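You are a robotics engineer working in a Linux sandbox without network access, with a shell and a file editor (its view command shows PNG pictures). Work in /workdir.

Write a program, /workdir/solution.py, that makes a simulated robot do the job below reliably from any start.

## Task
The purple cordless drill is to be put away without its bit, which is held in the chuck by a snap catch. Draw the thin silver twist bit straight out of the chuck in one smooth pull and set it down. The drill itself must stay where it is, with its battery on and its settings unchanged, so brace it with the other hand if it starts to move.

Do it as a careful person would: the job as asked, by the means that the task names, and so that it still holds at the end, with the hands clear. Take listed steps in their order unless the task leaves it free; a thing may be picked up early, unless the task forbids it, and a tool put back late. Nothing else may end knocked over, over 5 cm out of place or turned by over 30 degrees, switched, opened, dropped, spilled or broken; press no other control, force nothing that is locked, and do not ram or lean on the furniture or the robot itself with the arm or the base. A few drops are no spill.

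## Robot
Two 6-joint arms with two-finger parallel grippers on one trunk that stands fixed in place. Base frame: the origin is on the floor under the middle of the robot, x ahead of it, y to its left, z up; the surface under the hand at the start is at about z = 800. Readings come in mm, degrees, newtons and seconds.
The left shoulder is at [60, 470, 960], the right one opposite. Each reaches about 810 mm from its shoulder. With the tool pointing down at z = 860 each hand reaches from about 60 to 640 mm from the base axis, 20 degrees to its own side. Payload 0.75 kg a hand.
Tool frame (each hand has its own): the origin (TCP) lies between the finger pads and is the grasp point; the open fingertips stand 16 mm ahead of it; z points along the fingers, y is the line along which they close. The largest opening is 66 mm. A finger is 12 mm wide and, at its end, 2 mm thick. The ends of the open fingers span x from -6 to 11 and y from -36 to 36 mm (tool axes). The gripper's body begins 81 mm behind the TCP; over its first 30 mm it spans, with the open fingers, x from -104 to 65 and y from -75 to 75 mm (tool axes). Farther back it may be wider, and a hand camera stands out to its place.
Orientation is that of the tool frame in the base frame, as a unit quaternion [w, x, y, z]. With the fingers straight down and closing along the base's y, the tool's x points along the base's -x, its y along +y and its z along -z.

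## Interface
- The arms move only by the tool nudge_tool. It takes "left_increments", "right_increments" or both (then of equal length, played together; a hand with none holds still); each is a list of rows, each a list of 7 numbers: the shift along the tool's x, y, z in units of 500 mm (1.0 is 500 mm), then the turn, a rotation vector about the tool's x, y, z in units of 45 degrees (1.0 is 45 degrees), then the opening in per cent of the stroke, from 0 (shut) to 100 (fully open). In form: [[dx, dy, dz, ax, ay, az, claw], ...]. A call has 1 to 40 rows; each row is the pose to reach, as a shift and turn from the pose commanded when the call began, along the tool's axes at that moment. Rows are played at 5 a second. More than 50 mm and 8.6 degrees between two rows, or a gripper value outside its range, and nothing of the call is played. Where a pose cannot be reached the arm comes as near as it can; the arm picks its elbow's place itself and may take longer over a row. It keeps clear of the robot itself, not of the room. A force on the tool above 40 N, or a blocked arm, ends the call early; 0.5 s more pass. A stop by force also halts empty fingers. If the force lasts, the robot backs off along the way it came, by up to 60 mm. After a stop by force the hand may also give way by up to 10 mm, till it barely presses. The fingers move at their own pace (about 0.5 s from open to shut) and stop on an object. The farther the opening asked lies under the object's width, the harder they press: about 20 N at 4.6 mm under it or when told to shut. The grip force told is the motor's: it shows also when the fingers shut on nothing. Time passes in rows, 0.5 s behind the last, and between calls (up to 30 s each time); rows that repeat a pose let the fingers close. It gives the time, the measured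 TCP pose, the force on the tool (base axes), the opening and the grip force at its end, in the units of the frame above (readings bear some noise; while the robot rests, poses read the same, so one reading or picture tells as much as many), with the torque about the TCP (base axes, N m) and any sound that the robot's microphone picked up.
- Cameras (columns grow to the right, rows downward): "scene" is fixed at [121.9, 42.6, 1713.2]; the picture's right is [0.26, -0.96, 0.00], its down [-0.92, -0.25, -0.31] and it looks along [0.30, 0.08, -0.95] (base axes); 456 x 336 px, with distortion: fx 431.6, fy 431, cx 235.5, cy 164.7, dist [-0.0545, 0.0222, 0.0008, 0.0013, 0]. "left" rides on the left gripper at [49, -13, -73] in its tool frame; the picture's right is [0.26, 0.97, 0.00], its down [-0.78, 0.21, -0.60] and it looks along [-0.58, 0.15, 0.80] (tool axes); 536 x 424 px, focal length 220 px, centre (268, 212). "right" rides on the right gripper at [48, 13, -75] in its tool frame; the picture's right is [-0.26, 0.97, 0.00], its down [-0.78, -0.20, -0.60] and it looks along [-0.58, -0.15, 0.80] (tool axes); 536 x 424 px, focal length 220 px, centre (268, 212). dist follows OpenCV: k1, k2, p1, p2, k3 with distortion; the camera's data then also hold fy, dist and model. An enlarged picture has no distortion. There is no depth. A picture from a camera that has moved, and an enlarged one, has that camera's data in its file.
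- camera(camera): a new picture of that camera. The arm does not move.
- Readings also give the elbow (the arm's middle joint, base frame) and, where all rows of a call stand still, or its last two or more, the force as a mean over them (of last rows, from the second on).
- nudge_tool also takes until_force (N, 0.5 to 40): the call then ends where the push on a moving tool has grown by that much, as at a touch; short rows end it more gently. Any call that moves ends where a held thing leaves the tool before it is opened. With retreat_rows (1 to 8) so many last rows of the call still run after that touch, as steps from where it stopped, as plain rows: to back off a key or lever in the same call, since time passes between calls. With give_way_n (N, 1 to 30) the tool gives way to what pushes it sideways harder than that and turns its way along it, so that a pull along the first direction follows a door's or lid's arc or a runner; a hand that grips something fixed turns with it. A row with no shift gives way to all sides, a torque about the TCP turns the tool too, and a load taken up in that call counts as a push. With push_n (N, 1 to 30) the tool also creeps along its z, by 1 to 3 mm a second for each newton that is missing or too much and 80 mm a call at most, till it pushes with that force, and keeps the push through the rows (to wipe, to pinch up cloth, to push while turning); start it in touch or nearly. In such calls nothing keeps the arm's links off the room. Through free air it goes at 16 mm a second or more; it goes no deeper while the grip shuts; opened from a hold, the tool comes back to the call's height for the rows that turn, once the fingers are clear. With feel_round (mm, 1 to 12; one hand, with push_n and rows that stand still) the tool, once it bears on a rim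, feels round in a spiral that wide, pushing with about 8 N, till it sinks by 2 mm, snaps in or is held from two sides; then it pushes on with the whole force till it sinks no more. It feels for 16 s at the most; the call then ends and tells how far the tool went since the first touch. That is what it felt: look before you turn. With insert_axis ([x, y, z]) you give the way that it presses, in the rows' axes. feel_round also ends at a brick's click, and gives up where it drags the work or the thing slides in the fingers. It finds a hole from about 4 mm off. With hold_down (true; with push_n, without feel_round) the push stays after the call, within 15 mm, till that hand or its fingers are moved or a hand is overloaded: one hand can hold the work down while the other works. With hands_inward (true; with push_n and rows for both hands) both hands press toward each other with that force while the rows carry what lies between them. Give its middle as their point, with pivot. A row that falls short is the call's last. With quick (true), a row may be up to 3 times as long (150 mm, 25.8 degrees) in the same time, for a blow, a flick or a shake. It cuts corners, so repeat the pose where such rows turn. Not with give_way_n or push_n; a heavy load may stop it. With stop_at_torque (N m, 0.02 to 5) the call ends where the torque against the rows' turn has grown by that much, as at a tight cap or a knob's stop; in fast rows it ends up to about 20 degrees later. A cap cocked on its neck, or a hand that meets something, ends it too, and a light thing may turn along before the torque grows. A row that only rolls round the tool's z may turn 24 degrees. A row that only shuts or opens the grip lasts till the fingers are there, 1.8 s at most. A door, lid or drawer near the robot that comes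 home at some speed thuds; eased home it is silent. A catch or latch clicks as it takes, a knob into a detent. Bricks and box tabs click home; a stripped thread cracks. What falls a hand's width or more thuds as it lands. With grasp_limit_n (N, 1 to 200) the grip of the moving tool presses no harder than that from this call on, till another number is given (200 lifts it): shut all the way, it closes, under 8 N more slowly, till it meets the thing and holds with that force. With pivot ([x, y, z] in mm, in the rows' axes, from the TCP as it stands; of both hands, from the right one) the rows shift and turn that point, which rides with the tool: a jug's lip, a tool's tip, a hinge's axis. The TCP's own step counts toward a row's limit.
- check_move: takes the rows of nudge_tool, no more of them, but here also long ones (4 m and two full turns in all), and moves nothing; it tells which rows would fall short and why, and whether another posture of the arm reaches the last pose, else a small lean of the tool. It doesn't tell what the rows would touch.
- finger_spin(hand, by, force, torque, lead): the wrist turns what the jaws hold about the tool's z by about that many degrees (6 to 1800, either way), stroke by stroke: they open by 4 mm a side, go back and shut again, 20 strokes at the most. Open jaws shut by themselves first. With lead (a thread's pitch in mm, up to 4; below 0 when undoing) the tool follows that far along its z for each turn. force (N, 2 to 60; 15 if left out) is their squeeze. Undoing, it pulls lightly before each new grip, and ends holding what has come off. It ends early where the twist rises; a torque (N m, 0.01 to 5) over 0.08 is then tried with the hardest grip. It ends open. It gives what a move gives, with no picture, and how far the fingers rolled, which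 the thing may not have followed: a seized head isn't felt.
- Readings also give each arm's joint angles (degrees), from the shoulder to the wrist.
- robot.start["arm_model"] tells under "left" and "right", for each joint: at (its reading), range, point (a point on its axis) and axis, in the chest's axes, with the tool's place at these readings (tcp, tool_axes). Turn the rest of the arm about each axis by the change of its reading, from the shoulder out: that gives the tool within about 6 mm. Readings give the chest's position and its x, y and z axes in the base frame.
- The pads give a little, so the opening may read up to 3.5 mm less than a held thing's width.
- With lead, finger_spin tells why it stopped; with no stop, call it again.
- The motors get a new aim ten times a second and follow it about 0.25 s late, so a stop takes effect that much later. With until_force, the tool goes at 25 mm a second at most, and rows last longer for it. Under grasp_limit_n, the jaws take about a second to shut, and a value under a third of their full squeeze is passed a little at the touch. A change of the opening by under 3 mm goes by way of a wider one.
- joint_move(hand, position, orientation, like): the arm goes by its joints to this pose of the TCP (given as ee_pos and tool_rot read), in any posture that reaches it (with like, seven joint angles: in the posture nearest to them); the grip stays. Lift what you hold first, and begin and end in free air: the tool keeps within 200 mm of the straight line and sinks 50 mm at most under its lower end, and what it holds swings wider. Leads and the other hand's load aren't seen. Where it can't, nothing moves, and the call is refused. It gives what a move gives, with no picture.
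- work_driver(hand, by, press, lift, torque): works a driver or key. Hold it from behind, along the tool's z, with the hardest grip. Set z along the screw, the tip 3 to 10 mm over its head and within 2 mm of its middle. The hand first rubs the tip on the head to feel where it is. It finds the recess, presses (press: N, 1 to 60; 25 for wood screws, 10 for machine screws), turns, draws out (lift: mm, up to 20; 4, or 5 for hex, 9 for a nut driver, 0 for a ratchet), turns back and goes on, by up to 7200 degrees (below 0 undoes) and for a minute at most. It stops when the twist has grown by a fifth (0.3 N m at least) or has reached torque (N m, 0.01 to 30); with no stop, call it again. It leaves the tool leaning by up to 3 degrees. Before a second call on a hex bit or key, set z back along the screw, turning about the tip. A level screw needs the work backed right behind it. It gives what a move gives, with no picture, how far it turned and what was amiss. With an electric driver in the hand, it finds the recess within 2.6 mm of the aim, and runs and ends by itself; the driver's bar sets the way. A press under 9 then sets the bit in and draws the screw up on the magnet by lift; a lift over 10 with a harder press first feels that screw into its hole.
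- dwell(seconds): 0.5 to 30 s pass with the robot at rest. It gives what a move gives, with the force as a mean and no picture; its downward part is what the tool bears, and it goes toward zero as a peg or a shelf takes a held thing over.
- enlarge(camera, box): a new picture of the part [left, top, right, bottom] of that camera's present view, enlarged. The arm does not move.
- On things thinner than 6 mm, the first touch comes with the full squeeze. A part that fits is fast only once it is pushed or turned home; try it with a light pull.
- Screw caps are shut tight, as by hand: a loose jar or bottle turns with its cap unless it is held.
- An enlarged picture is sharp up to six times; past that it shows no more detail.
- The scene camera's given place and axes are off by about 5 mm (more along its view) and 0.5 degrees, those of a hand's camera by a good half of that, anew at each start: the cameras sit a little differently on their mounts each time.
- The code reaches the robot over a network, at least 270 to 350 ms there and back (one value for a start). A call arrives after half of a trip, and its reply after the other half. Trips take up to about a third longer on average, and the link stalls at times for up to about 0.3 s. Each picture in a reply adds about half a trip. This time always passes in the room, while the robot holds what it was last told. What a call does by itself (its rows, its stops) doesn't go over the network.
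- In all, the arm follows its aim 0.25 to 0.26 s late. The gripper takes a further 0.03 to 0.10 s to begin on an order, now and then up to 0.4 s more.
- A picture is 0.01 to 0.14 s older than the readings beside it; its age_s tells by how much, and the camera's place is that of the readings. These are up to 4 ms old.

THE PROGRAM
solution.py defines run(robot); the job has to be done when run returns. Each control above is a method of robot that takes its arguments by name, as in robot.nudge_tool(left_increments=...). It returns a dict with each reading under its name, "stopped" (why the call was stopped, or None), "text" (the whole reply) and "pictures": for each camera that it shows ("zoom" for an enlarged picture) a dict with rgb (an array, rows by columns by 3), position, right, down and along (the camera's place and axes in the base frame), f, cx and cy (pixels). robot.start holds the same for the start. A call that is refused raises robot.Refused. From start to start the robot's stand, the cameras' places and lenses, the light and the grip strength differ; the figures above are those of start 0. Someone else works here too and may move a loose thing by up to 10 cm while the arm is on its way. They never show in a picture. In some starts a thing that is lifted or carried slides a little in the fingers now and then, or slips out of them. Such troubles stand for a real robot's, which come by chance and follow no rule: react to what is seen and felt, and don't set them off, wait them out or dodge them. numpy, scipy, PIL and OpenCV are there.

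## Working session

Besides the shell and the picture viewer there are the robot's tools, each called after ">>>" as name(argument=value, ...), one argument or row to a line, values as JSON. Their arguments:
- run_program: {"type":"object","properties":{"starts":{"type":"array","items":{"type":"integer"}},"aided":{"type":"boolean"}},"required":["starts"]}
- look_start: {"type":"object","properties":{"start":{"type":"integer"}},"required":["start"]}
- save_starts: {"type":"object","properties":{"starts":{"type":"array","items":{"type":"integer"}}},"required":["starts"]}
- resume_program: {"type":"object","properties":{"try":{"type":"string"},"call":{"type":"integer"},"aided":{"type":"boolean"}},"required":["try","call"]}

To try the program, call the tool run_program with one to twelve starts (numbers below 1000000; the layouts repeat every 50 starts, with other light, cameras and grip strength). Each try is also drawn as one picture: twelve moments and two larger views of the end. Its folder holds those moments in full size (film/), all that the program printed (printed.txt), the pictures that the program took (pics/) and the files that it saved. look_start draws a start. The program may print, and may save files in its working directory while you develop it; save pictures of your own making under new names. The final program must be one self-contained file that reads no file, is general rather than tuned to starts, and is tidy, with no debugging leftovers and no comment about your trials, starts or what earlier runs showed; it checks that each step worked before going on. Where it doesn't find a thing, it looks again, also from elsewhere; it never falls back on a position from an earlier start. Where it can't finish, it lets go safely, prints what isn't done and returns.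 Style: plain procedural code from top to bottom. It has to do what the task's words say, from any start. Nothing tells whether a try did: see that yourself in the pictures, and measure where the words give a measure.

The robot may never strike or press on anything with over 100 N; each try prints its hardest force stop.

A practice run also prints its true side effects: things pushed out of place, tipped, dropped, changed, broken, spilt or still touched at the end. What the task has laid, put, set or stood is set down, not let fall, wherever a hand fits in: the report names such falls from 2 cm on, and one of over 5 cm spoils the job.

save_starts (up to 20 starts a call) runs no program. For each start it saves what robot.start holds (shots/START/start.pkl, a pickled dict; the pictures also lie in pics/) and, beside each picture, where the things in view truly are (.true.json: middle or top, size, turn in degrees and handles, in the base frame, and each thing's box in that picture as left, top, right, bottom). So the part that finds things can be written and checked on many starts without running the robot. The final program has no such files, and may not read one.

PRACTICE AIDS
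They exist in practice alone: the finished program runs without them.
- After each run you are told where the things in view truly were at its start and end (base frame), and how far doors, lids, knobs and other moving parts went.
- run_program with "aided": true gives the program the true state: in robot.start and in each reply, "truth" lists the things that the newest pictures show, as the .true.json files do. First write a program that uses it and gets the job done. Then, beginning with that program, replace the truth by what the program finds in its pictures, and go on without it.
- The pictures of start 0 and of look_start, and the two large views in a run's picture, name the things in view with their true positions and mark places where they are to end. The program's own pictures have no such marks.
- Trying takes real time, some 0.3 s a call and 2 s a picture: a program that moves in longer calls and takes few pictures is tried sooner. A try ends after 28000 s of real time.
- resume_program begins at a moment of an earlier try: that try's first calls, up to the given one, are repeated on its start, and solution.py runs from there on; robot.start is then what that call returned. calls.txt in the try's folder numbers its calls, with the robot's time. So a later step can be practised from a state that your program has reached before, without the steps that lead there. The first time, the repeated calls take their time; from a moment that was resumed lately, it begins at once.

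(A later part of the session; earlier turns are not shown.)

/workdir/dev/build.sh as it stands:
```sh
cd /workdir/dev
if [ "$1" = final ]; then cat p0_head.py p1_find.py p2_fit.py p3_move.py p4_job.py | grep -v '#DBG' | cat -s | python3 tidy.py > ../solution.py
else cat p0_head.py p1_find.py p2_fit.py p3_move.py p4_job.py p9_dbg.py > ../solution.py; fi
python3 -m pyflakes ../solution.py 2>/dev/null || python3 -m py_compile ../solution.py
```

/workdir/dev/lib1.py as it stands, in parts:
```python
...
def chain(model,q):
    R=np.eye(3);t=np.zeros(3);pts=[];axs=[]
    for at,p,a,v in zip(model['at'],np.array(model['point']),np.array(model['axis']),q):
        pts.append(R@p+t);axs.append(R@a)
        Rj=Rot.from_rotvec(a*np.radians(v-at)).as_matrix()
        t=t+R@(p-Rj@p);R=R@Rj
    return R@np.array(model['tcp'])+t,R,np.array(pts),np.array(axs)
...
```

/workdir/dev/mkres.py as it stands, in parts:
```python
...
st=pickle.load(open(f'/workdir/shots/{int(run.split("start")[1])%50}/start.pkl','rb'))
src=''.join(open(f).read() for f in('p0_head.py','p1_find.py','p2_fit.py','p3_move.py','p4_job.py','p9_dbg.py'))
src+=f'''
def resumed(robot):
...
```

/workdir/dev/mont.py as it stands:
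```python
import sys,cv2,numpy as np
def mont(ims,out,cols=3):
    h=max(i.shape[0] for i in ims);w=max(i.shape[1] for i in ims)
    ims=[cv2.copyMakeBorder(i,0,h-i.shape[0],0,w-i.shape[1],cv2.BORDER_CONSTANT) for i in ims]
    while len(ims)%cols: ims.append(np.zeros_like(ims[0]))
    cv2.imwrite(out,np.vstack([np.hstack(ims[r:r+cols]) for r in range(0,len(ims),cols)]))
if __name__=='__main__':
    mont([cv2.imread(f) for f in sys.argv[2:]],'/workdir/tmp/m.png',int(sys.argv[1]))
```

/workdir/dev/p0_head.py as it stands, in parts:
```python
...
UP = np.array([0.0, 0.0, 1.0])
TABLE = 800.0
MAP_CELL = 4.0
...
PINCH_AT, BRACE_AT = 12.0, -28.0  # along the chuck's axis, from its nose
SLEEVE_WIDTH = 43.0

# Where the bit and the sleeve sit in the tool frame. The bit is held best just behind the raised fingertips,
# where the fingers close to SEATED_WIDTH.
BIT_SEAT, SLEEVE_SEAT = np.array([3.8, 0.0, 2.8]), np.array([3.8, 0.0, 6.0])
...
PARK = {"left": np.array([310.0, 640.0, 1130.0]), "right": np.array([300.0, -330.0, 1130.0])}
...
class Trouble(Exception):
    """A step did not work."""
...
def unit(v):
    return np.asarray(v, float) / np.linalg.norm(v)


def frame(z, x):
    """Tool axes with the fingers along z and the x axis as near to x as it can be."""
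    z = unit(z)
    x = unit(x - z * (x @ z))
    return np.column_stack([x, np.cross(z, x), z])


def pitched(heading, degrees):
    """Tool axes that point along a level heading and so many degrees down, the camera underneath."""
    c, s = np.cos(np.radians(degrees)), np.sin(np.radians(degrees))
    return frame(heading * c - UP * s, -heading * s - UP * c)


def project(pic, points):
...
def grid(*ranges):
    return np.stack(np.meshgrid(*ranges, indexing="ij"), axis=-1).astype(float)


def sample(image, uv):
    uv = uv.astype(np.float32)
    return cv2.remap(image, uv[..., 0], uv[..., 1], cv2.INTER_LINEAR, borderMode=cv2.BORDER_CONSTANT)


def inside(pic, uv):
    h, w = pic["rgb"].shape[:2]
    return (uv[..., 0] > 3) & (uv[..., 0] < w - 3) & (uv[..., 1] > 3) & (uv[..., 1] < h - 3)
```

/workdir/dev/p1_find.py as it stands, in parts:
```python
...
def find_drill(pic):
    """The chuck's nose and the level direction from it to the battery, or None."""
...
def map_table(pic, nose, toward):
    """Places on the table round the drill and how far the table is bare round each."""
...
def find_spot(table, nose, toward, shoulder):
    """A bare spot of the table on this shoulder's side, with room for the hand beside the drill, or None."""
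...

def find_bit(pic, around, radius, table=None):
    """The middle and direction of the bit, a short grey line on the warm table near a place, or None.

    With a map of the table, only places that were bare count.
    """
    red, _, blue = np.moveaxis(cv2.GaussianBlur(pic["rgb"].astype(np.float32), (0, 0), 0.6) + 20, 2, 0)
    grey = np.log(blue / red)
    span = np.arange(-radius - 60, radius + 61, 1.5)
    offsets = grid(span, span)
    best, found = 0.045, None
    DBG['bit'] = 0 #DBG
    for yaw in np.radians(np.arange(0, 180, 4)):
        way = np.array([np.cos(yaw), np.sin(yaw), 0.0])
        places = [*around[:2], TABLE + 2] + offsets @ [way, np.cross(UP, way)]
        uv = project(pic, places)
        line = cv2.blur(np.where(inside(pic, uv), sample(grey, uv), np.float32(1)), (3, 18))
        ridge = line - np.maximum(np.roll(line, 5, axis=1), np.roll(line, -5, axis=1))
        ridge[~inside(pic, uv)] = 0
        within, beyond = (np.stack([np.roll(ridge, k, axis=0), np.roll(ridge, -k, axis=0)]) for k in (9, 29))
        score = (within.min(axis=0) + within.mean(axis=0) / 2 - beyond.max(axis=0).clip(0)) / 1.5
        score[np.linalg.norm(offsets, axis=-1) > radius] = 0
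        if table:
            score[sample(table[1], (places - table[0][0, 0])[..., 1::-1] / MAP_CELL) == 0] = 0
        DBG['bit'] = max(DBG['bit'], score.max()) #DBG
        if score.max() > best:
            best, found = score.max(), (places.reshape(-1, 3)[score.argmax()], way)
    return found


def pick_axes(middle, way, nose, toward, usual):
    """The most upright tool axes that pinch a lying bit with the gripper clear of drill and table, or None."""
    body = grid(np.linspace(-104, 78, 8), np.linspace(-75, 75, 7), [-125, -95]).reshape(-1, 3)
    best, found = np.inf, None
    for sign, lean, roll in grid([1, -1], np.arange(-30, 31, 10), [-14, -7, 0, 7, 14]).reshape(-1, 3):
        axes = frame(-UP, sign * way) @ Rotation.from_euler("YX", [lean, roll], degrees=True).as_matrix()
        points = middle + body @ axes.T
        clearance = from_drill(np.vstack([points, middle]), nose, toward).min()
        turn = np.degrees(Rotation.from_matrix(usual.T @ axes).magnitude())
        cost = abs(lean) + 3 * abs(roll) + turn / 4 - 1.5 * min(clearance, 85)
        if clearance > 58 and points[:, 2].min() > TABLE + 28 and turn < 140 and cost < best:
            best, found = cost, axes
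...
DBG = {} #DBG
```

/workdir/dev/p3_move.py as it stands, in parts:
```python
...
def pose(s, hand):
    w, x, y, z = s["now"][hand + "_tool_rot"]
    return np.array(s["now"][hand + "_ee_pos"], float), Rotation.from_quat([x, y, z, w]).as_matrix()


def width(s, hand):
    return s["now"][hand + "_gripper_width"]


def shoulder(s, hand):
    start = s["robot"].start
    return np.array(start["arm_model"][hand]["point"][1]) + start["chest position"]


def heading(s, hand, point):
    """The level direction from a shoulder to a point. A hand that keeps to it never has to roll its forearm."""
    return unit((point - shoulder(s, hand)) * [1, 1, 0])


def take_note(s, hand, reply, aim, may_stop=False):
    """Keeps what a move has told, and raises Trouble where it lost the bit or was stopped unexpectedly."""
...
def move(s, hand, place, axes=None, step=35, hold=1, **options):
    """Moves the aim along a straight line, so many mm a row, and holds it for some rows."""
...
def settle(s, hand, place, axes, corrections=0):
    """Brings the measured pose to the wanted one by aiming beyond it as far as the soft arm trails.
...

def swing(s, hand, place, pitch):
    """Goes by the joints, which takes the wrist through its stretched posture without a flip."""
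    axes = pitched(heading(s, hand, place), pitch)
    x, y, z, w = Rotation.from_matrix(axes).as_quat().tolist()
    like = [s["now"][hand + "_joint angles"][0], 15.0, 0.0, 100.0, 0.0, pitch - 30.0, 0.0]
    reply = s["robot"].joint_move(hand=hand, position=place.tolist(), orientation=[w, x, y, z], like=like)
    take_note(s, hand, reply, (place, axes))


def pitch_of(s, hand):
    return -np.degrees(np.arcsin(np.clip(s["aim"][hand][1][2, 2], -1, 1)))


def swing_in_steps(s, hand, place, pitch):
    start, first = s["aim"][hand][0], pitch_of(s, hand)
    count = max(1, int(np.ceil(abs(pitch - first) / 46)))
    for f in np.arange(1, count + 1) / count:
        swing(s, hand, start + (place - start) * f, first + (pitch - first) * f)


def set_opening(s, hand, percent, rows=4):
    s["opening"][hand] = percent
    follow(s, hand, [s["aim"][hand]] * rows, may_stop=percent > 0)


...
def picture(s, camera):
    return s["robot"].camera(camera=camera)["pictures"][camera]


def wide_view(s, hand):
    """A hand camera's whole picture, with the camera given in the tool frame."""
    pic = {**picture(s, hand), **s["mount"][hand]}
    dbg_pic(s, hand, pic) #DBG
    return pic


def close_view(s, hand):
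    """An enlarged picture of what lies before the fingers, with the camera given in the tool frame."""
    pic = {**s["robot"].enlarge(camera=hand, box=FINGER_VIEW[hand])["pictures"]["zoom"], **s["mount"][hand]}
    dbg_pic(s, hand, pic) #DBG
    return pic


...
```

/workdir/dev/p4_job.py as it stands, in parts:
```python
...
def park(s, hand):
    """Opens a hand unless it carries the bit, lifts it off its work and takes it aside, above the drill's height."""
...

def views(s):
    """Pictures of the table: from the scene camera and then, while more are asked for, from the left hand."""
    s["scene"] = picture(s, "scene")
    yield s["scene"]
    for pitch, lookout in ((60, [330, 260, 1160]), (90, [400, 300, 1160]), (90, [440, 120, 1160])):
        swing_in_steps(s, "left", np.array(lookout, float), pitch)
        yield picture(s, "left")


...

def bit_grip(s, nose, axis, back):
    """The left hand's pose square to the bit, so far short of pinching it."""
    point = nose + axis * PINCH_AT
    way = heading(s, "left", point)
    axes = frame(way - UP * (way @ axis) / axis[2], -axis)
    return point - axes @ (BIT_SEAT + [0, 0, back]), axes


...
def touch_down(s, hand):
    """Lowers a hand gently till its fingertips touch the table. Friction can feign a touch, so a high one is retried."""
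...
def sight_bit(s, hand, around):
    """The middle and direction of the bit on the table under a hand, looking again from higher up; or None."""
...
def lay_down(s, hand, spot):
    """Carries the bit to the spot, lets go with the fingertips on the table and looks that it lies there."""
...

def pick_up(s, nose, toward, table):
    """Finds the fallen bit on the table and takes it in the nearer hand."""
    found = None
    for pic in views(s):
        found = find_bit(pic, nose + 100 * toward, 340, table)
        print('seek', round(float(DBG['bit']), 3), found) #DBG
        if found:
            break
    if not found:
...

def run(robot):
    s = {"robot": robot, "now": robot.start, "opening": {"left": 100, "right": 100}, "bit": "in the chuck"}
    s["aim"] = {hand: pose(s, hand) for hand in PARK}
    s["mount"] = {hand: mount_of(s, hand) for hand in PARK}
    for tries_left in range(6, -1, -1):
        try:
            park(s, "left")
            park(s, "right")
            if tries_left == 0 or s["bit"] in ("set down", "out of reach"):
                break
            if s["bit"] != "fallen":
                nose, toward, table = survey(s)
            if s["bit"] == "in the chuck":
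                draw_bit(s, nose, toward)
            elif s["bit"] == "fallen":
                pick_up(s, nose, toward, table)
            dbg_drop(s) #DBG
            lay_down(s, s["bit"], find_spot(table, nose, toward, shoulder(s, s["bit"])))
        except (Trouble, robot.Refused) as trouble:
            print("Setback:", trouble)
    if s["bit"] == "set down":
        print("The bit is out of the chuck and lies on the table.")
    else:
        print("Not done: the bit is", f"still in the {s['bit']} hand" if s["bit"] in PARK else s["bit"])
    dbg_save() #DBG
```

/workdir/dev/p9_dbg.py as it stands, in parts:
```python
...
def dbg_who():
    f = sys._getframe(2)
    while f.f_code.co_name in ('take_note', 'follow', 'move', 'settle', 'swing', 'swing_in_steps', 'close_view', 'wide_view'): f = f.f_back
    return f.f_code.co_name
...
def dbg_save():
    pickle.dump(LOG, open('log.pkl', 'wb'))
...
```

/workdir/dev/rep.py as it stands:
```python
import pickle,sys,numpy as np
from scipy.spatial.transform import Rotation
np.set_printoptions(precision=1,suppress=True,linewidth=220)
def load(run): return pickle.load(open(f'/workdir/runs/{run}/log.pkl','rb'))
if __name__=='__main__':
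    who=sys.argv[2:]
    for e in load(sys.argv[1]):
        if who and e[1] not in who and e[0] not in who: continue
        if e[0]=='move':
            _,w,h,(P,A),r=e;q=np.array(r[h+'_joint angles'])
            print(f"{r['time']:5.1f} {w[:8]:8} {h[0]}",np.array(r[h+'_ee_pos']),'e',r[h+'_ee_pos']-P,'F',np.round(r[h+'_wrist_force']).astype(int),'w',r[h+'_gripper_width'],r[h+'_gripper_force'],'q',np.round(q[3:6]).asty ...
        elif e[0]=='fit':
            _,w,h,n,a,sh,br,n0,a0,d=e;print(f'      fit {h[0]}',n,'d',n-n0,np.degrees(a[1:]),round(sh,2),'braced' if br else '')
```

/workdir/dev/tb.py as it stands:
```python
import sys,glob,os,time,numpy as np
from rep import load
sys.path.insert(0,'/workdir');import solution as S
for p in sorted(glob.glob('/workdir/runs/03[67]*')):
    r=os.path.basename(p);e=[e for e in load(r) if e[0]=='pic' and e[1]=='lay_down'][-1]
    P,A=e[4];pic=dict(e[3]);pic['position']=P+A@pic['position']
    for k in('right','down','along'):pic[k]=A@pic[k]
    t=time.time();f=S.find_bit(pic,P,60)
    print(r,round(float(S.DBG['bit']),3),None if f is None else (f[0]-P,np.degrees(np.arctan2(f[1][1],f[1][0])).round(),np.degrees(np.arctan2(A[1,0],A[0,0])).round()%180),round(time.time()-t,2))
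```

>>> resume_program(
  try="042_start6",
  call=57,
  aided=true,
)

```text
start 6: the program ran to its end; ended at 99 s after 8 calls; force stops 0; side effects: none; picture: runs/043_start6/film.png
truly, at the start (base frame, mm): drill chuck middle [416.0, 90.0, 963.0], turned to -0.0 degrees (shut 0.0, open 360.0); twist bit middle [416.0, 100.0, 1001.0], turned -92.0 degrees; drill clutch ring middle [415.0, 83.0, 933.0], turned to 300.0 degrees (shut 0.0, open 300.0); drill trigger middle [416.0, 121.0, 897.0], slid to -0.0 (shut 0.0, open 8.0); drill battery middle [420.0, 239.0, 859.0], turned -92.0 degrees; drill gear switch middle [414.0, 37.0, 898.0], slid to 0.0 (shut 0.0, open 10.0); cordless drill middle [415.0, 123.0, 862.0], turned -92.0 degrees; guitar tone knob middle [570.0, -133.0, 853.0], turned to 150.0 degrees (shut 0.0, open 300.0); guitar volume knob middle [598.0, -149.0, 853.0], turned to 0.0 degrees (shut 0.0, open 300.0)
truly, at the end (base frame, mm): drill chuck middle [416.0, 90.0, 963.0], turned to -0.2 degrees (shut 0.0, open 360.0); battery latch middle [458.0, 234.0, 889.0], turned to -0.0 degrees (shut 0.0, open 10.0); drill battery middle [420.0, 239.0, 859.0], turned -92.0 degrees; drill trigger middle [417.0, 121.0, 897.0], slid to -0.0 (shut 0.0, open 8.0); drill clutch ring middle [416.0, 82.0, 933.0], turned to 300.0 degrees (shut 0.0, open 300.0); drill direction switch middle [420.0, 100.0, 887.0], slid to -4.0 (shut -4.0, open 4.0); cordless drill middle [415.0, 123.0, 862.0], turned -92.0 degrees; twist bit middle [312.0, 219.0, 802.0], turned -173.0 degrees; drill gear switch middle [414.0, 36.0, 898.0], slid to 0.0 (shut 0.0, open 10.0); ash test board middle [590.0, 470.0, 821.0], turned 0.0 degrees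; hex key middle [681.0, 179.0, 806.0], turned -90.0 degrees; parts tray middle [722.0, 224.0, 820.0], turned -93.0 degrees; sanding block middle [530.0, 610.0, 815.0], turned -10.0 degrees; guitar tone knob middle [570.0, -133.0, 853.0], turned to 150.0 degrees (shut 0.0, open 300.0); guitar volume knob middle [598.0, -149.0, 853.0], turned to 0.0 degrees (shut 0.0, open 300.0)
truly, parts that move: drill chuck turns from 0 (shut) to 360 (open) degrees: -0 at the start, -0.2 to 0.5 on the way, -0.2 at the end; drill clutch ring turns from 0 (shut) to 300 (open) degrees: 300 at the start, 300 to 300 on the way, 300 at the end; drill trigger slides from 0 (shut) to 8 (open) mm: -0 at the start, -0 to -0 on the way, -0 at the end; drill gear switch slides from 0 (shut) to 10 (open) mm: 0 at the start, 0 to 0 on the way, 0 at the end; guitar tone knob turns from 0 (shut) to 300 (open) degrees: 150 at the start, 150 to 150 on the way, 150 at the end; guitar volume knob turns from 0 (shut) to 300 (open) degrees: 0 at the start, 0 to 0 on the way, 0 at the end; drill direction switch slides from -4 (shut) to 4 (open) mm: -4 at the start, -4 to -4 on the way, -4 at the end; battery latch turns from 0 (shut) to 10 (open) degrees: -0 at the start, -0 to -0 on the way, -0 at the end
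[100, 168, 227, 291] (334, 456, 3) 1159.3 []
[65, 138, 259, 328] (334, 456, 3) 747.0 []
[16, 100, 302, 336] (334, 456, 3) 598.5 []
```

>>> resume_program(
  try="042_start14",
  call=55,
  aided=true,
)

```text
start 14: the program ran to its end; ended at 95 s after 8 calls; force stops 0; side effects: none; picture: runs/044_start14/film.png
truly, at the start (base frame, mm): drill chuck middle [465.0, 40.0, 963.0], turned to -0.0 degrees (shut 0.0, open 360.0); drill clutch ring middle [465.0, 33.0, 933.0], turned to 300.0 degrees (shut 0.0, open 300.0); drill gear switch middle [464.0, -13.0, 898.0], slid to 0.0 (shut 0.0, open 10.0); drill trigger middle [466.0, 71.0, 897.0], slid to -0.0 (shut 0.0, open 8.0); cordless drill middle [465.0, 73.0, 862.0], turned -92.0 degrees; sanding block middle [580.0, 560.0, 815.0], turned -10.0 degrees; drill battery middle [470.0, 189.0, 859.0], turned -92.0 degrees; guitar tone knob middle [620.0, -183.0, 853.0], turned to 150.0 degrees (shut 0.0, open 300.0); yellow felt pad middle [670.0, 640.0, 823.0], turned -90.0 degrees
truly, at the end (base frame, mm): drill chuck middle [465.0, 40.0, 963.0], turned to 0.5 degrees (shut 0.0, open 360.0); battery latch middle [508.0, 184.0, 889.0], turned to -0.0 degrees (shut 0.0, open 10.0); drill battery middle [470.0, 189.0, 859.0], turned -92.0 degrees; drill trigger middle [466.0, 70.0, 897.0], slid to -0.0 (shut 0.0, open 8.0); drill clutch ring middle [465.0, 32.0, 933.0], turned to 300.0 degrees (shut 0.0, open 300.0); drill direction switch middle [470.0, 49.0, 887.0], slid to -4.0 (shut -4.0, open 4.0); cordless drill middle [465.0, 72.0, 862.0], turned -92.0 degrees; twist bit middle [391.0, 226.0, 802.0], turned 13.0 degrees; drill gear switch middle [464.0, -14.0, 898.0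], slid to 0.0 (shut 0.0, open 10.0); ash test board middle [640.0, 420.0, 821.0], turned 0.0 degrees; hex key middle [731.0, 129.0, 806.0], turned -90.0 degrees; parts tray middle [772.0, 174.0, 820.0], turned -93.0 degrees; sanding block middle [580.0, 560.0, 815.0], turned -10.0 degrees; guitar tone knob middle [620.0, -183.0, 853.0], turned to 150.0 degrees (shut 0.0, open 300.0)
truly, parts that move: drill chuck turns from 0 (shut) to 360 (open) degrees: -0 at the start, -0 to 0.8 on the way, 0.5 at the end; drill clutch ring turns from 0 (shut) to 300 (open) degrees: 300 at the start, 300 to 300 on the way, 300 at the end; drill gear switch slides from 0 (shut) to 10 (open) mm: 0 at the start, 0 to 0 on the way, 0 at the end; drill trigger slides from 0 (shut) to 8 (open) mm: -0 at the start, -0 to -0 on the way, -0 at the end; guitar tone knob turns from 0 (shut) to 300 (open) degrees: 150 at the start, 150 to 150 on the way, 150 at the end; guitar volume knob turns from 0 (shut) to 300 (open) degrees: 0 at the start, 0 to 0 on the way, 0 at the end; drill direction switch slides from -4 (shut) to 4 (open) mm: -4 at the start, -4 to -4 on the way, -4 at the end; battery latch turns from 0 (shut) to 10 (open) degrees: -0 at the start, -0 to -0 on the way, -0 at the end
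[246, 138, 340, 227] (334, 456, 3) 1436.4 []
[222, 116, 366, 253] (334, 456, 3) 931.3 []
[189, 87, 402, 291] (334, 456, 3) 622.1 []
```

>>> resume_program(
  try="042_start16",
  call=76,
  aided=true,
)

```text
start 16: the program ran to its end; ended at 123 s after 8 calls; force stops 0; side effects: none; picture: runs/045_start16/film.png
truly, at the start (base frame, mm): drill chuck middle [465.0, 140.0, 963.0], turned to -0.0 degrees (shut 0.0, open 360.0); twist bit middle [466.0, 150.0, 1001.0], turned -92.0 degrees; drill clutch ring middle [465.0, 133.0, 933.0], turned to 300.0 degrees (shut 0.0, open 300.0); drill trigger middle [466.0, 171.0, 897.0], slid to -0.0 (shut 0.0, open 8.0); battery latch middle [508.0, 285.0, 889.0], turned to -0.0 degrees (shut 0.0, open 10.0); drill battery middle [470.0, 289.0, 859.0], turned -92.0 degrees; cordless drill middle [465.0, 173.0, 862.0], turned -92.0 degrees; drill gear switch middle [464.0, 87.0, 898.0], slid to 0.0 (shut 0.0, open 10.0); guitar tone knob middle [620.0, -83.0, 853.0], turned to 150.0 degrees (shut 0.0, open 300.0); guitar volume knob middle [648.0, -99.0, 853.0], turned to 0.0 degrees (shut 0.0, open 300.0)
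truly, at the end (base frame, mm): drill chuck middle [464.0, 140.0, 963.0], turned to 1.6 degrees (shut 0.0, open 360.0); battery latch middle [507.0, 284.0, 889.0], turned to -0.0 degrees (shut 0.0, open 10.0); drill battery middle [469.0, 289.0, 859.0], turned -92.0 degrees; drill trigger middle [465.0, 171.0, 897.0], slid to -0.0 (shut 0.0, open 8.0); drill clutch ring middle [464.0, 132.0, 933.0], turned to 300.0 degrees (shut 0.0, open 300.0); drill direction switch middle [468.0, 150.0, 887.0], slid to -4.0 (shut -4.0, open 4.0); cordless drill middle [464.0, 173.0, 862.0], turned -92.0 degrees; drill gear switch middle [462.0, 86.0, 898.0], slid to 0.0 (shut 0.0, open 10.0); twist bit middle [393.0, 184.0, 802.0], turned -164.0 degrees; ash test board middle [640.0, 520.0, 821.0], turned 0.0 degrees; hex key middle [731.0, 229.0, 806.0], turned -90.0 degrees; parts tray middle [772.0, 274.0, 820.0], turned -93.0 degrees; sanding block middle [580.0, 660.0, 815.0], turned -10.0 degrees
truly, parts that move: drill chuck turns from 0 (shut) to 360 (open) degrees: -0 at the start, -0 to 1.9 on the way, 1.6 at the end; drill clutch ring turns from 0 (shut) to 300 (open) degrees: 300 at the start, 300 to 300 on the way, 300 at the end; drill trigger slides from 0 (shut) to 8 (open) mm: -0 at the start, -0 to -0 on the way, -0 at the end; battery latch turns from 0 (shut) to 10 (open) degrees: -0 at the start, -0 to -0 on the way, -0 at the end; drill gear switch slides from 0 (shut) to 10 (open) mm: 0 at the start, 0 to 0 on the way, 0 at the end; guitar tone knob turns from 0 (shut) to 300 (open) degrees: 150 at the start, 150 to 150 on the way, 150 at the end; guitar volume knob turns from 0 (shut) to 300 (open) degrees: 0 at the start, 0 to 0 on the way, 0 at the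 end; drill direction switch slides from -4 (shut) to 4 (open) mm: -4 at the start, -4 to -4 on the way, -4 at the end
[96, 130, 222, 255] (334, 456, 3) 1142.7 []
[63, 98, 255, 289] (334, 456, 3) 744.7 []
[17, 56, 300, 336] (334, 456, 3) 504.5 []
```

```bash
cd /workdir/dev; cat > tb2.py <<'E'
import sys,glob,pickle,json,cv2,numpy as np,time
from mont import mont
exec(''.join(open(f).read() for f in('p0_head.py','p1_find.py')))
np.set_printoptions(precision=1,suppress=True)
ims=[]
for r,o,T in(('043_start6','042_start6',(312,219)),('044_start14','042_start14',(391,226)),('045_start16','042_start16',(393,184))):
    D=pickle.load(open(f'/workdir/runs/{r}/seek.pkl','rb'));nose,toward=D['drill']
    ref={**D['scene'],'rgb':cv2.imread(f'/workdir/runs/{o}/pics/003_scene.png')[...,::-1]}
    table=map_table(ref,nose,toward);T=np.r_[T,802.]
    for k in('scene',150,230,340,'h0','h1'):
        find_bit(D[k],T,25);a=DBG['bit'];t=time.time();f=find_bit(D[k],nose+100*toward,300,table)
        print(r,k,'true %.3f'%a,'all %.3f'%DBG['bit'],f and f[0]-T,round(time.time()-t,1))
    ims+=[cv2.resize(D[k]['rgb'][...,::-1],(428,320)) for k in(230,'h0','h1')]
mont(ims,'/workdir/tmp/m.png',3)
E
python3 tb2.py
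```

```text
043_start6 scene true 0.043 all 0.042 None 1.9
043_start6 150 true 0.095 all 0.093 [ 11.8 -12.2   0. ] 1.5
043_start6 230 true 0.084 all 0.084 [ 12. -13.   0.] 1.3
043_start6 340 true 0.071 all 0.070 [ 12. -13.   0.] 1.1
043_start6 h0 true 0.087 all 0.159 [ 137.9 -248.7    0. ] 1.1
043_start6 h1 true 0.075 all 0.109 [  85.1 -241.2    0. ] 1.1
044_start14 scene true 0.036 all 0.036 None 1.3
044_start14 150 true 0.099 all 0.104 [2.2 9.6 0. ] 1.1
044_start14 230 true 0.092 all 0.098 [ 1.3 12.1  0. ] 1.1
044_start14 340 true 0.070 all 0.071 [ 1.3 12.1  0. ] 1.2
044_start14 h0 true 0.075 all 0.141 [ 101.  -317.2    0. ] 1.2
044_start14 h1 true 0.097 all 0.096 [ -7.5 -19.2   0. ] 1.2
045_start16 scene true 0.056 all 0.055 [15.8 -7.6  0. ] 1.4
045_start16 150 true 0.109 all 0.108 [14.7 -3.2  0. ] 1.2
045_start16 230 true 0.091 all 0.096 [15.4 -6.1  0. ] 1.3
045_start16 340 true 0.082 all 0.080 [15.  -4.7  0. ] 1.3
045_start16 h0 true 0.093 all 0.142 [  93.6 -147.4    0. ] 1.2
045_start16 h1 true 0.108 all 0.139 [ 102.5 -122.     0. ] 1.2
```

View /workdir/tmp/m.png

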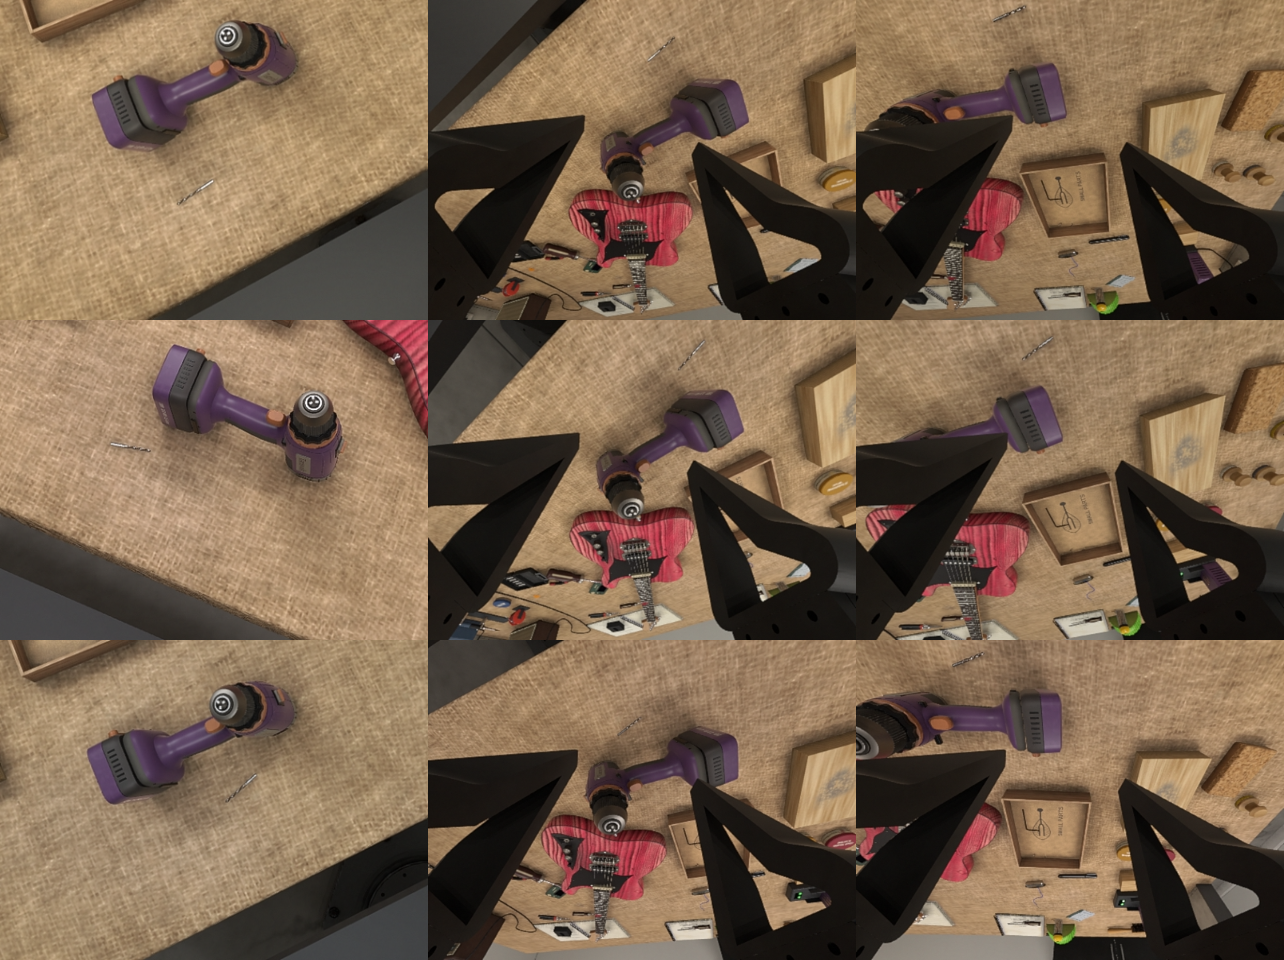

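```bash
cd /workdir/dev; python3 - <<'E'
p=open('p1_find.py').read()
a=p.index('def find_bit')
p=p[:a]+'''def find_bit(pic, around, radius, table=None):
    """The middle and direction of the bit, a short grey line on the warm table near a place, or None.

    With a map of the table, only places that were bare count.
    """
    red, _, blue = np.moveaxis(cv2.GaussianBlur(pic["rgb"].astype(np.float32), (0, 0), 0.6) + 20, 2, 0)
    span = np.arange(-radius - 60, radius + 61, 1.5)
    offsets = grid(span, span)
    best, found = 0.05, None
    DBG['bit'] = 0 #DBG
    for yaw in np.radians(np.arange(0, 180, 4)):
        way = np.array([np.cos(yaw), np.sin(yaw), 0.0])
        places = [*around[:2], TABLE + 2] + offsets @ [way, np.cross(UP, way)]
        uv = project(pic, places)
        counts = inside(pic, uv) & (np.linalg.norm(offsets, axis=-1) < radius)
        if table:
            counts &= sample(table[1], (places - table[0][0, 0])[..., 1::-1] / MAP_CELL) > 0
        if not counts.any():
            return None
        grey = cv2.blur(sample(np.log(blue / red), uv), (3, 18))
        grey -= np.percentile(grey[counts], 40)
        flanks = np.stack([np.roll(grey, 5, axis=1), np.roll(grey, -5, axis=1)])
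        ridge = (grey - flanks.max(axis=0)) * (np.abs(flanks).max(axis=0) < 0.12)
        halves, beyond = (np.stack([np.roll(ridge, k, axis=0), np.roll(ridge, -k, axis=0)]) for k in (9, 29))
        score = (halves.min(axis=0) + halves.mean(axis=0) / 2 - beyond.max(axis=0).clip(0)) / 1.5 * counts
        DBG['bit'] = max(DBG['bit'], score.max()) #DBG
        if score.max() > best:
            best, found = score.max(), (places.reshape(-1, 3)[score.argmax()], way)
    return found


def drill_clearance(points, nose, toward):
    """The least distance of any of the points from the drill, taken as boxes for motor, chuck, handle and battery."""
    local = np.column_stack([(points - nose) @ toward, np.abs((points - nose) @ np.cross(UP, toward)), points[:, 2] - TABLE])
    return min(np.linalg.norm(local - np.clip(local, [start, 0, 0], [end, half, top]), axis=1).min()
               for start, end, half, top in DRILL_BOXES)


def pick_axes(middle, way, nose, toward, usual):
    """Tool axes to pinch a lying bit, as upright and as square to it as drill and table allow, or None."""
    body = grid(np.linspace(-104, 70, 9), np.linspace(-75, 75, 7), [-125, -97]).reshape(-1, 3)
    fingers = np.linspace([[0, -20, 0], [0, 20, 0]], [[0, -65, -97], [0, 65, -97]], 6).reshape(-1, 3)
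    best, found = np.inf, None
    for half_turn, skew, lean, roll in grid([0, 180], range(-45, 46, 15), range(-35, 36, 7), [-8, 0, 8]).reshape(-1, 4):
        axes = frame(-UP, way) @ Rotation.from_euler("ZYX", [half_turn + skew, lean, roll], degrees=True).as_matrix()
        points = middle + np.vstack([body, fingers]) @ axes.T
        clearance = drill_clearance(points, nose, toward)
        turn = np.degrees(Rotation.from_matrix(usual.T @ axes).magnitude())
        cost = abs(lean) + abs(skew) + 3 * abs(roll) + turn / 4 - 3 * min(clearance, 35)
        if clearance > 15 and points[:len(body), 2].min() > TABLE + 20 and turn < 140 and cost < best:
            best, found = cost, axes
            DBG['pick'] = (half_turn, skew, lean, roll, clearance, turn) #DBG
    return found

DBG = {} #DBG
'''
open('p1_find.py','w').write(p)
p=open('p0_head.py').read()
p=p.replace("SLEEVE_WIDTH = 43.0\n","SLEEVE_WIDTH = 43.0\n# Motor, chuck, handle and battery: from and to (from the nose toward the battery), half the width, height.\nDRILL_BOXES = [(-72, 15, 34, 135), (-45, 22, 30, 195), (15, 100, 20, 100), (95, 178, 42, 120)]\n")
open('p0_head.py','w').write(p)
E
sh build.sh; python3 tb.py | awk '{print $1,$2}' | tr '\n' ' '; python3 tb2.py
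cat > tp.py <<'E'
import cv2
exec(''.join(open(f).read() for f in('p0_head.py','p1_find.py')))
nose=np.array([466,98,992.]);tw=unit([.035,1,0]);sh=np.array([60,470,960.])
for ang in (0,45,90,135):
    print('bit angle',ang)
    for dx in (-50,-65,-80,-100,-125):
        row=[]
        for dy in range(-60,261,60):
            m=np.array([466+dx,98+dy,802.]);a=np.radians(ang)
            ax=pick_axes(m,np.array([np.cos(a),np.sin(a),0]),nose,tw,pitched(unit((m-sh)*[1,1,0]),90))
            row.append('      --       ' if ax is None else '%3d %3d %2d c%2d '%(*DBG['pick'][1:4],min(99,DBG['pick'][4])))
        print(dx,'|'.join(row))
E
python3 tp.py
```

```text
036_start1 0.132 036_start10 0.146 036_start17 0.112 036_start27 0.115 036_start3 0.123 036_start8 0.12 037_start11 0.132 037_start12 0.115 037_start13 0.137 037_start14 0.135 037_start15 0.131 037_start16 0.126 037_start18 0.091 037_start19 0.136 037_start27 0.126 037_start6 0.139 037_start7 0.141 037_start9 0.018 043_start6 scene true 0.043 all 0.042 None 1.8
043_start6 150 true 0.095 all 0.093 [ 11.8 -12.2   0. ] 1.5
043_start6 230 true 0.084 all 0.084 [ 12. -13.   0.] 1.4
043_start6 340 true 0.071 all 0.070 [ 12. -13.   0.] 1.4
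043_start6 h0 true 0.087 all 0.159 [ 137.9 -248.7    0. ] 1.4
043_start6 h1 true 0.085 all 0.104 [  83.5 -244.2    0. ] 1.3
044_start14 scene true 0.036 all 0.036 None 1.9
044_start14 150 true 0.099 all 0.104 [2.2 9.6 0. ] 1.4
044_start14 230 true 0.092 all 0.098 [ 1.3 12.1  0. ] 1.4
044_start14 340 true 0.070 all 0.071 [ 1.3 12.1  0. ] 1.6
044_start14 h0 true 0.075 all 0.141 [ 101.  -317.2    0. ] 1.5
044_start14 h1 true 0.097 all 0.096 [ -7.5 -19.2   0. ] 1.5
045_start16 scene true 0.056 all 0.055 [15.8 -7.6  0. ] 1.7
045_start16 150 true 0.109 all 0.108 [14.7 -3.2  0. ] 1.3
045_start16 230 true 0.091 all 0.096 [15.4 -6.1  0. ] 1.3
045_start16 340 true 0.082 all 0.080 [15.  -4.7  0. ] 1.3
045_start16 h0 true 0.093 all 0.142 [  93.6 -147.4    0. ] 1.4
045_start16 h1 true 0.108 all 0.107 [-9.3  0.1  0. ] 1.3
bit angle 0
-50       --       |      --       |      --       |      --       |      --       | 45 -35  0 c32 
-65   0  35  0 c27 |  0  35  0 c27 |  0  35  0 c25 |  0 -35  0 c17 |  0 -35  0 c17 | 30 -35  0 c35 
-80   0  35  0 c42 |  0  35  0 c42 |  0  35  0 c40 |  0 -35  0 c24 |  0 -35  0 c24 | 15 -35  0 c35 
-100   0 -35  0 c34 |  0 -35  0 c34 |  0 -35  0 c36 |  0 -35  0 c38 |  0 -35  0 c38 |  0 -35  0 c40 
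-125   0 -28  0 c42 |  0 -28  0 c42 |  0 -28  0 c43 |  0 -28  0 c43 |  0 -28  0 c43 |  0 -28  0 c45 
bit angle 45
-50       --       |      --       |      --       |      --       |      --       |-30  35  0 c41 
-65  30  35  0 c24 | 45  35  0 c27 | 45  35  0 c25 | 45 -35  0 c17 | 45 -35  0 c17 |-30  35  0 c41 
-80  15  35  0 c31 | 45  35  0 c42 | 45  35  0 c40 | 30  35  0 c33 | 45 -35  0 c24 |-30  35  0 c40 
-100   0  35  0 c35 | 30  35  0 c42 | 45 -35  0 c36 | 15  35  0 c39 | 45 -35  0 c38 |  0   0  8 c28 
-125   0  28  0 c38 |  0  35  0 c34 |  0  35  0 c37 |  0  35  0 c42 |  0  35  0 c33 |  0   0  0 c31 
bit angle 90
-50       --       |      --       |      --       |      --       |      --       |  0 -35  0 c37 
-65       --       |      --       |      --       |      --       |-30 -35 -8 c17 |  0 -35  0 c37 
-80  45  35  0 c24 |      --       |      --       | 30 -35  8 c15 |-30 -35  0 c17 |  0 -35  0 c37 
-100  45  35  0 c35 |      --       | 15  21 -8 c16 | 45  35  0 c26 |-45 -35  0 c27 |  0 -35  0 c37 
-125   0   0 -8 c28 |  0   0 -8 c28 |  0   0 -8 c25 |  0   0 -8 c25 |  0   0 -8 c25 |  0 -35  0 c40 
bit angle 135
-50       --       |      --       |      --       |      --       |      --       |  0 -35  0 c32 
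-65 -45  35  0 c27 |-45  35  0 c27 |-45  35  0 c25 |-45 -35  0 c17 |-15 -35  0 c19 |  0 -35  0 c40 
-80 -45  35  0 c42 |-45  35  0 c42 |-45  35  0 c40 |-30 -35  0 c18 |  0 -35  0 c21 |  0 -28  0 c34 
-100 -45 -35  0 c34 |-30 -35  0 c32 |-45 -35  0 c36 |-45 -35  0 c38 |-15 -35  0 c34 |  0 -28  0 c45 
-125   0 -35 -8 c32 |-15 -35  0 c42 |  0 -28 -8 c32 |-15 -35  0 c33 |  0 -35  0 c41 |  0 -21  0 c45 
```

```bash
cd /workdir/dev; python3 - <<'E'
import pickle,numpy as np
st=pickle.load(open('/workdir/shots/0/start.pkl','rb'));m=st['arm_model']['left']
P=np.array(m['point']);print(np.round(P),m['range'],np.round(m['tcp']))
print('upper',np.linalg.norm(P[3]-P[1]),'fore',np.linalg.norm(P[5]-P[3]),'tool',np.linalg.norm(np.array(m['tcp'])-P[5]))
E
```

```text
[[ 60. 470. -48.]
 [ 60. 470.   0.]
 [ 60. 470.   0.]
 [111. 410. 296.]
 [239. 260. 325.]
 [303. 184. 339.]
 [302. 185. 235.]] [[-175.0, 175.0], [-104.0, 70.0], [0.0, 0.0], [2.0, 178.0], [-175.0, 175.0], [-105.0, 126.0], [-175.0, 175.0]] [302. 186. 140.]
upper 305.8776552806694 fore 300.00574994489693 tool 199.81641574205057
```

```bash
cd /workdir/dev; python3 - <<'E'
p=open('p1_find.py').read()
a=p.index('def find_bit');b=p.index('def drill_clearance')
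p=p[:a]+'''def find_bit(pic, around, radius, table=None):
    """The middle and direction of the bit, a short grey line on the warm table near a place, or None.

    With a map of the table, only places that were bare count.
    """
    red, green, blue = np.moveaxis(np.log(cv2.GaussianBlur(pic["rgb"].astype(np.float32), (0, 0), 0.6) + 20), 2, 0)
    hue_and_light = np.dstack([blue - red, green / 3])
    span = np.arange(-radius - 60, radius + 61, 1.5)
    offsets = grid(span, span)
    best, found = 0.05, None
    DBG['bit'] = 0 #DBG
    for yaw in np.radians(np.arange(0, 180, 4)):
        way = np.array([np.cos(yaw), np.sin(yaw), 0.0])
        places = [*around[:2], TABLE + 2] + offsets @ [way, np.cross(UP, way)]
        uv = project(pic, places)
        counts = inside(pic, uv) & (np.linalg.norm(offsets, axis=-1) < radius)
        if table:
            counts &= sample(table[1], (places - table[0][0, 0])[..., 1::-1] / MAP_CELL) > 0
        if not counts.any():
            return None
        top = sample(hue_and_light, uv)
        odd = np.abs(top - np.median(top[counts], axis=0)).max(axis=2)
        grey, odd = cv2.blur(top[..., 0], (3, 18)), cv2.blur(odd, (3, 18))
        ridge = (grey - either_side(grey, 5, 1).max(axis=0)) * (either_side(odd, 6, 1).max(axis=0) < 0.14)
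        halves, beyond = either_side(ridge, 9, 0), either_side(ridge, 29, 0)
        score = (halves.min(axis=0) + halves.mean(axis=0) / 2 - beyond.max(axis=0).clip(0)) / 1.5 * counts
        DBG['bit'] = max(DBG['bit'], score.max()) #DBG
        if score.max() > best:
            best, found = score.max(), (places.reshape(-1, 3)[score.argmax()], way)
    return found


'''+p[b:]
p=p.replace('''def find_bit(''','''def either_side(image, distance, axis):
    return np.stack([np.roll(image, distance, axis), np.roll(image, -distance, axis)])


def find_bit(''')
a=p.index('def drill_clearance')
p=p[:a]+'''def drill_clearance(points, nose, toward):
    """The least distance of any of the points from the drill."""
    local = (points - [*nose[:2], TABLE]) @ np.column_stack([toward, np.cross(UP, toward), UP])
    return min(np.linalg.norm(local - np.clip(local, [start, -half, 0], [end, half, top]), axis=1).min()
               for start, end, half, top in DRILL_BOXES)


def pick_axes(middle, way, nose, toward, shoulder):
    """Tool axes to pinch a lying bit, as upright and as square to it as drill, table and arm allow, or None."""
    body = grid(np.linspace(-104, 70, 9), np.linspace(-75, 75, 7), [-125, -97]).reshape(-1, 3)
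    fingers = np.linspace([[0, -20, 0], [0, 20, 0]], [[0, -65, -97], [0, 65, -97]], 6).reshape(-1, 3)
    usual = pitched(unit((middle - shoulder) * [1, 1, 0]), 90)
    best, found = np.inf, None
    for flip, skew, lean, roll in grid([0, 180], range(-45, 46, 15), range(-35, 36, 7), [-8, 0, 8]).reshape(-1, 4):
        axes = frame(-UP, way) @ Rotation.from_euler("ZYX", [flip + skew, lean, roll], degrees=True).as_matrix()
        clearance = drill_clearance(middle + np.vstack([body, fingers]) @ axes.T, nose, toward)
        turn = np.degrees(Rotation.from_matrix(usual.T @ axes).magnitude())
        stretch = np.linalg.norm(middle - 310 * axes[:, 2] + 140 * UP - shoulder)
        cost = abs(lean) + abs(skew) + 3 * abs(roll) + turn / 4 - 3 * min(clearance, 30)
        if clearance > 15 and (body @ axes[2]).min() > 18 and turn < 140 and stretch < 585 and cost < best:
            best, found = cost, axes
            DBG['pick'] = (flip, skew, lean, roll, clearance, turn) #DBG
    return found

DBG = {} #DBG
'''
open('p1_find.py','w').write(p)

p=open('p3_move.py').read()
a=p.index('def swing(');b=p.index('def set_opening')
p=p[:a]+'''def pitch_of(axes):
    return -np.degrees(np.arcsin(np.clip(axes[2, 2], -1, 1)))


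def swing_to(s, hand, place, axes):
    """Goes by the joints, which takes the wrist through its stretched posture without a flip."""
    x, y, z, w = Rotation.from_matrix(axes).as_quat().tolist()
    like = [s["now"][hand + "_joint angles"][0], 15.0, 0.0, 100.0, 0.0, float(pitch_of(axes)) - 30, 0.0]
    reply = s["robot"].joint_move(hand=hand, position=place.tolist(), orientation=[w, x, y, z], like=like)
    take_note(s, hand, reply, (place, axes))


def swing(s, hand, place, pitch):
    """Takes a hand to a place and pitch, in steps small enough for the joints' arcs to stay near the line."""
    start, first = s["aim"][hand][0], pitch_of(s["aim"][hand][1])
    count = max(1, int(np.ceil(abs(pitch - first) / 46)))
    for f in np.arange(1, count + 1) / count:
        between = start + (place - start) * f
        swing_to(s, hand, between, pitched(heading(s, hand, between), first + (pitch - first) * f))


'''+p[b:]
p=p.replace('''def wide_view''','''def table_view(s, place):
    """An enlarged picture of the table round a place from the scene camera, or None where that is out of view."""
    uv = project(s["scene"], place + grid([-170, 170], [-170, 170], [0]).reshape(-1, 3))
    low, high = np.clip([uv.min(axis=0), uv.max(axis=0)], 0, s["scene"]["rgb"].shape[1::-1]).astype(int)
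    if (high - low).min() < 40:
        return None
    return s["robot"].enlarge(camera="scene", box=np.r_[low, high].tolist())["pictures"]["zoom"]


def wide_view''')
open('p3_move.py','w').write(p)

p=open('p4_job.py').read()
p=p.replace('swing_in_steps(','swing(').replace('pitch_of(s, hand)','pitch_of(axes)')
a=p.index('def views');b=p.index('def bit_grip')
p=p[:a]+'''def lookouts(s):
    """Pictures of the table from the left hand, from one place after another while more are asked for."""
    for pitch, place in ((60, [330, 260, 1160]), (90, [390, 290, 1130]), (80, [380, 150, 1100])):
        swing(s, "left", np.array(place, float), pitch)
        yield picture(s, "left")


def survey(s):
    """The chuck's nose, the direction to the battery and a map of the table that has a spot for the bit."""
    s["scene"], drill = picture(s, "scene"), None
    for pic in chain([s["scene"]], lookouts(s)):
        drill = drill or find_drill(pic)
        if drill:
            table = map_table(pic, *drill)
            if find_spot(table, *drill, shoulder(s, "left")) is not None:
                print('survey', drill[0], find_spot(table, *drill, shoulder(s, "left"))) #DBG
                return (*drill, table)
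    raise Trouble("no bare spot for the bit is in view" if drill else "the drill is not in view")


'''+p[b:]
a=p.index('def pick_up');b=p.index('def run(')
p=p[:a]+'''def seek_bit(s, nose, toward, table):
    """The middle and direction of the fallen bit: from the scene camera, else from the left hand; or None."""
    centre = np.r_[(nose + 80 * toward)[:2], TABLE]
    close_ups = (table_view(s, centre + step) for step in ([-40, 0, 0], [-80, 240, 0], [-80, -240, 0], [200, 0, 0]))
    for pic in chain(close_ups, lookouts(s)):
        found = pic and find_bit(pic, centre, 380, table)
        print('seek', round(float(DBG['bit']), 3), found) #DBG
        if found:
            return found
    return None


def pick_up(s, nose, toward, table):
    """Takes the fallen bit off the table with a hand that fits there and has a spot for it."""
    found = seek_bit(s, nose, toward, table)
    park(s, "left")
    plans = [(hand, pick_axes(*found, nose, toward, shoulder(s, hand))) for hand in PARK
             if found and find_spot(table, nose, toward, shoulder(s, hand)) is not None]
    plans = [(hand, axes) for hand, axes in plans if axes is not None]
    if not plans:
        s["bit"] = "out of reach"
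        raise Trouble(f"no hand fits where the bit fell, at {found[0].round()}" if found else "the bit is not to be seen")
    (hand, axes), (middle, way) = plans[0], found
    pick_axes(*found, nose, toward, shoulder(s, hand)); print('plan', hand, np.array(DBG['pick'])) #DBG
    lookout = middle - 110 * axes[:, 2]
    swing(s, hand, (PARK[hand] + np.r_[lookout[:2], 1060]) / 2, 75)
    swing_to(s, hand, lookout + 140 * UP, axes)
    move(s, hand, lookout, hold=2)
    for height in (40, 22):
        found = sight_bit(s, hand, middle)
        if not found:
            raise Trouble(f"the {hand} camera does not find the fallen bit")
        middle, along = found[0], found[1] * np.sign(found[1] @ way)
        axes, way = Rotation.from_rotvec(np.cross(way, along)).as_matrix() @ axes, along
        settle(s, hand, middle - axes @ [4, 0, 14] + height * UP, axes)
    set_opening(s, hand, 45, rows=2)
    touch_down(s, hand)
    close_view(s, hand) #DBG
    set_opening(s, hand, 0)
    close_view(s, hand) #DBG
    print('picked', width(s, hand)) #DBG
    if not 0.3 < width(s, hand) < 8:
        raise Trouble(f"the {hand} hand did not close on the fallen bit")
    s["bit"] = hand
    move(s, hand, s["aim"][hand][0] + 30 * UP, step=8)
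    move(s, hand, lookout + 140 * UP)


'''+p[b:]
open('p4_job.py','w').write(p)
p=open('p0_head.py').read()
p=p.replace('import cv2\n','from itertools import chain\n\nimport cv2\n')
open('p0_head.py','w').write(p)
p=open('p9_dbg.py').read()
p=p.replace("'swing_in_steps'","'swing_to'")
open('p9_dbg.py','w').write(p)
E
sh build.sh; python3 tb.py | awk '{print $2}' | tr '\n' ' '; python3 tb2.py | grep -v -e scene -e ' 150 ' -e ' 340 '
cat > x5.py <<'E'
def run(robot):
    s=resumed(robot);s["aim"]={h:(PARK[h],pose(s,h)[1]) for h in PARK};s["bit"]="fallen";s["opening"]={"left":100,"right":100}
    s["scene"]=picture(s,"scene");nose,toward=find_drill(s["scene"]);table=map_table(s["scene"],nose,toward)
    try:
        pick_up(s,nose,toward,table)
        lay_down(s, s["bit"], find_spot(table, nose, toward, shoulder(s, s["bit"])))
    except (Trouble,robot.Refused) as t: print("Setback",t)
    print(s["bit"]);dbg_save()
E
python3 mkres.py 042_start6 pull x5.py; python3 -m py_compile ../solution.py
```

```text
0.132 0.146 0.112 0.115 0.123 0.12 0.132 0.115 0.137 0.135 0.131 0.126 0.091 0.136 0.126 0.139 0.141 0.018 043_start6 230 true 0.084 all 0.084 [ 12. -13.   0.] 2.2
043_start6 h0 true 0.087 all 0.086 [  6.9 -23.2   0. ] 2.7
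043_start6 h1 true 0.085 all 0.082 [  8.8 -12.5   0. ] 2.1
044_start14 230 true 0.092 all 0.098 [ 1.3 12.1  0. ] 2.5
044_start14 h0 true 0.075 all 0.093 [-20.8 -16.2   0. ] 2.5
044_start14 h1 true 0.097 all 0.096 [ -7.5 -19.2   0. ] 2.6
045_start16 230 true 0.091 all 0.096 [15.4 -6.1  0. ] 2.2
045_start16 h0 true 0.093 all 0.094 [-2.8 -1.4  0. ] 2.3
045_start16 h1 true 0.108 all 0.107 [-9.3  0.1  0. ] 2.2
```

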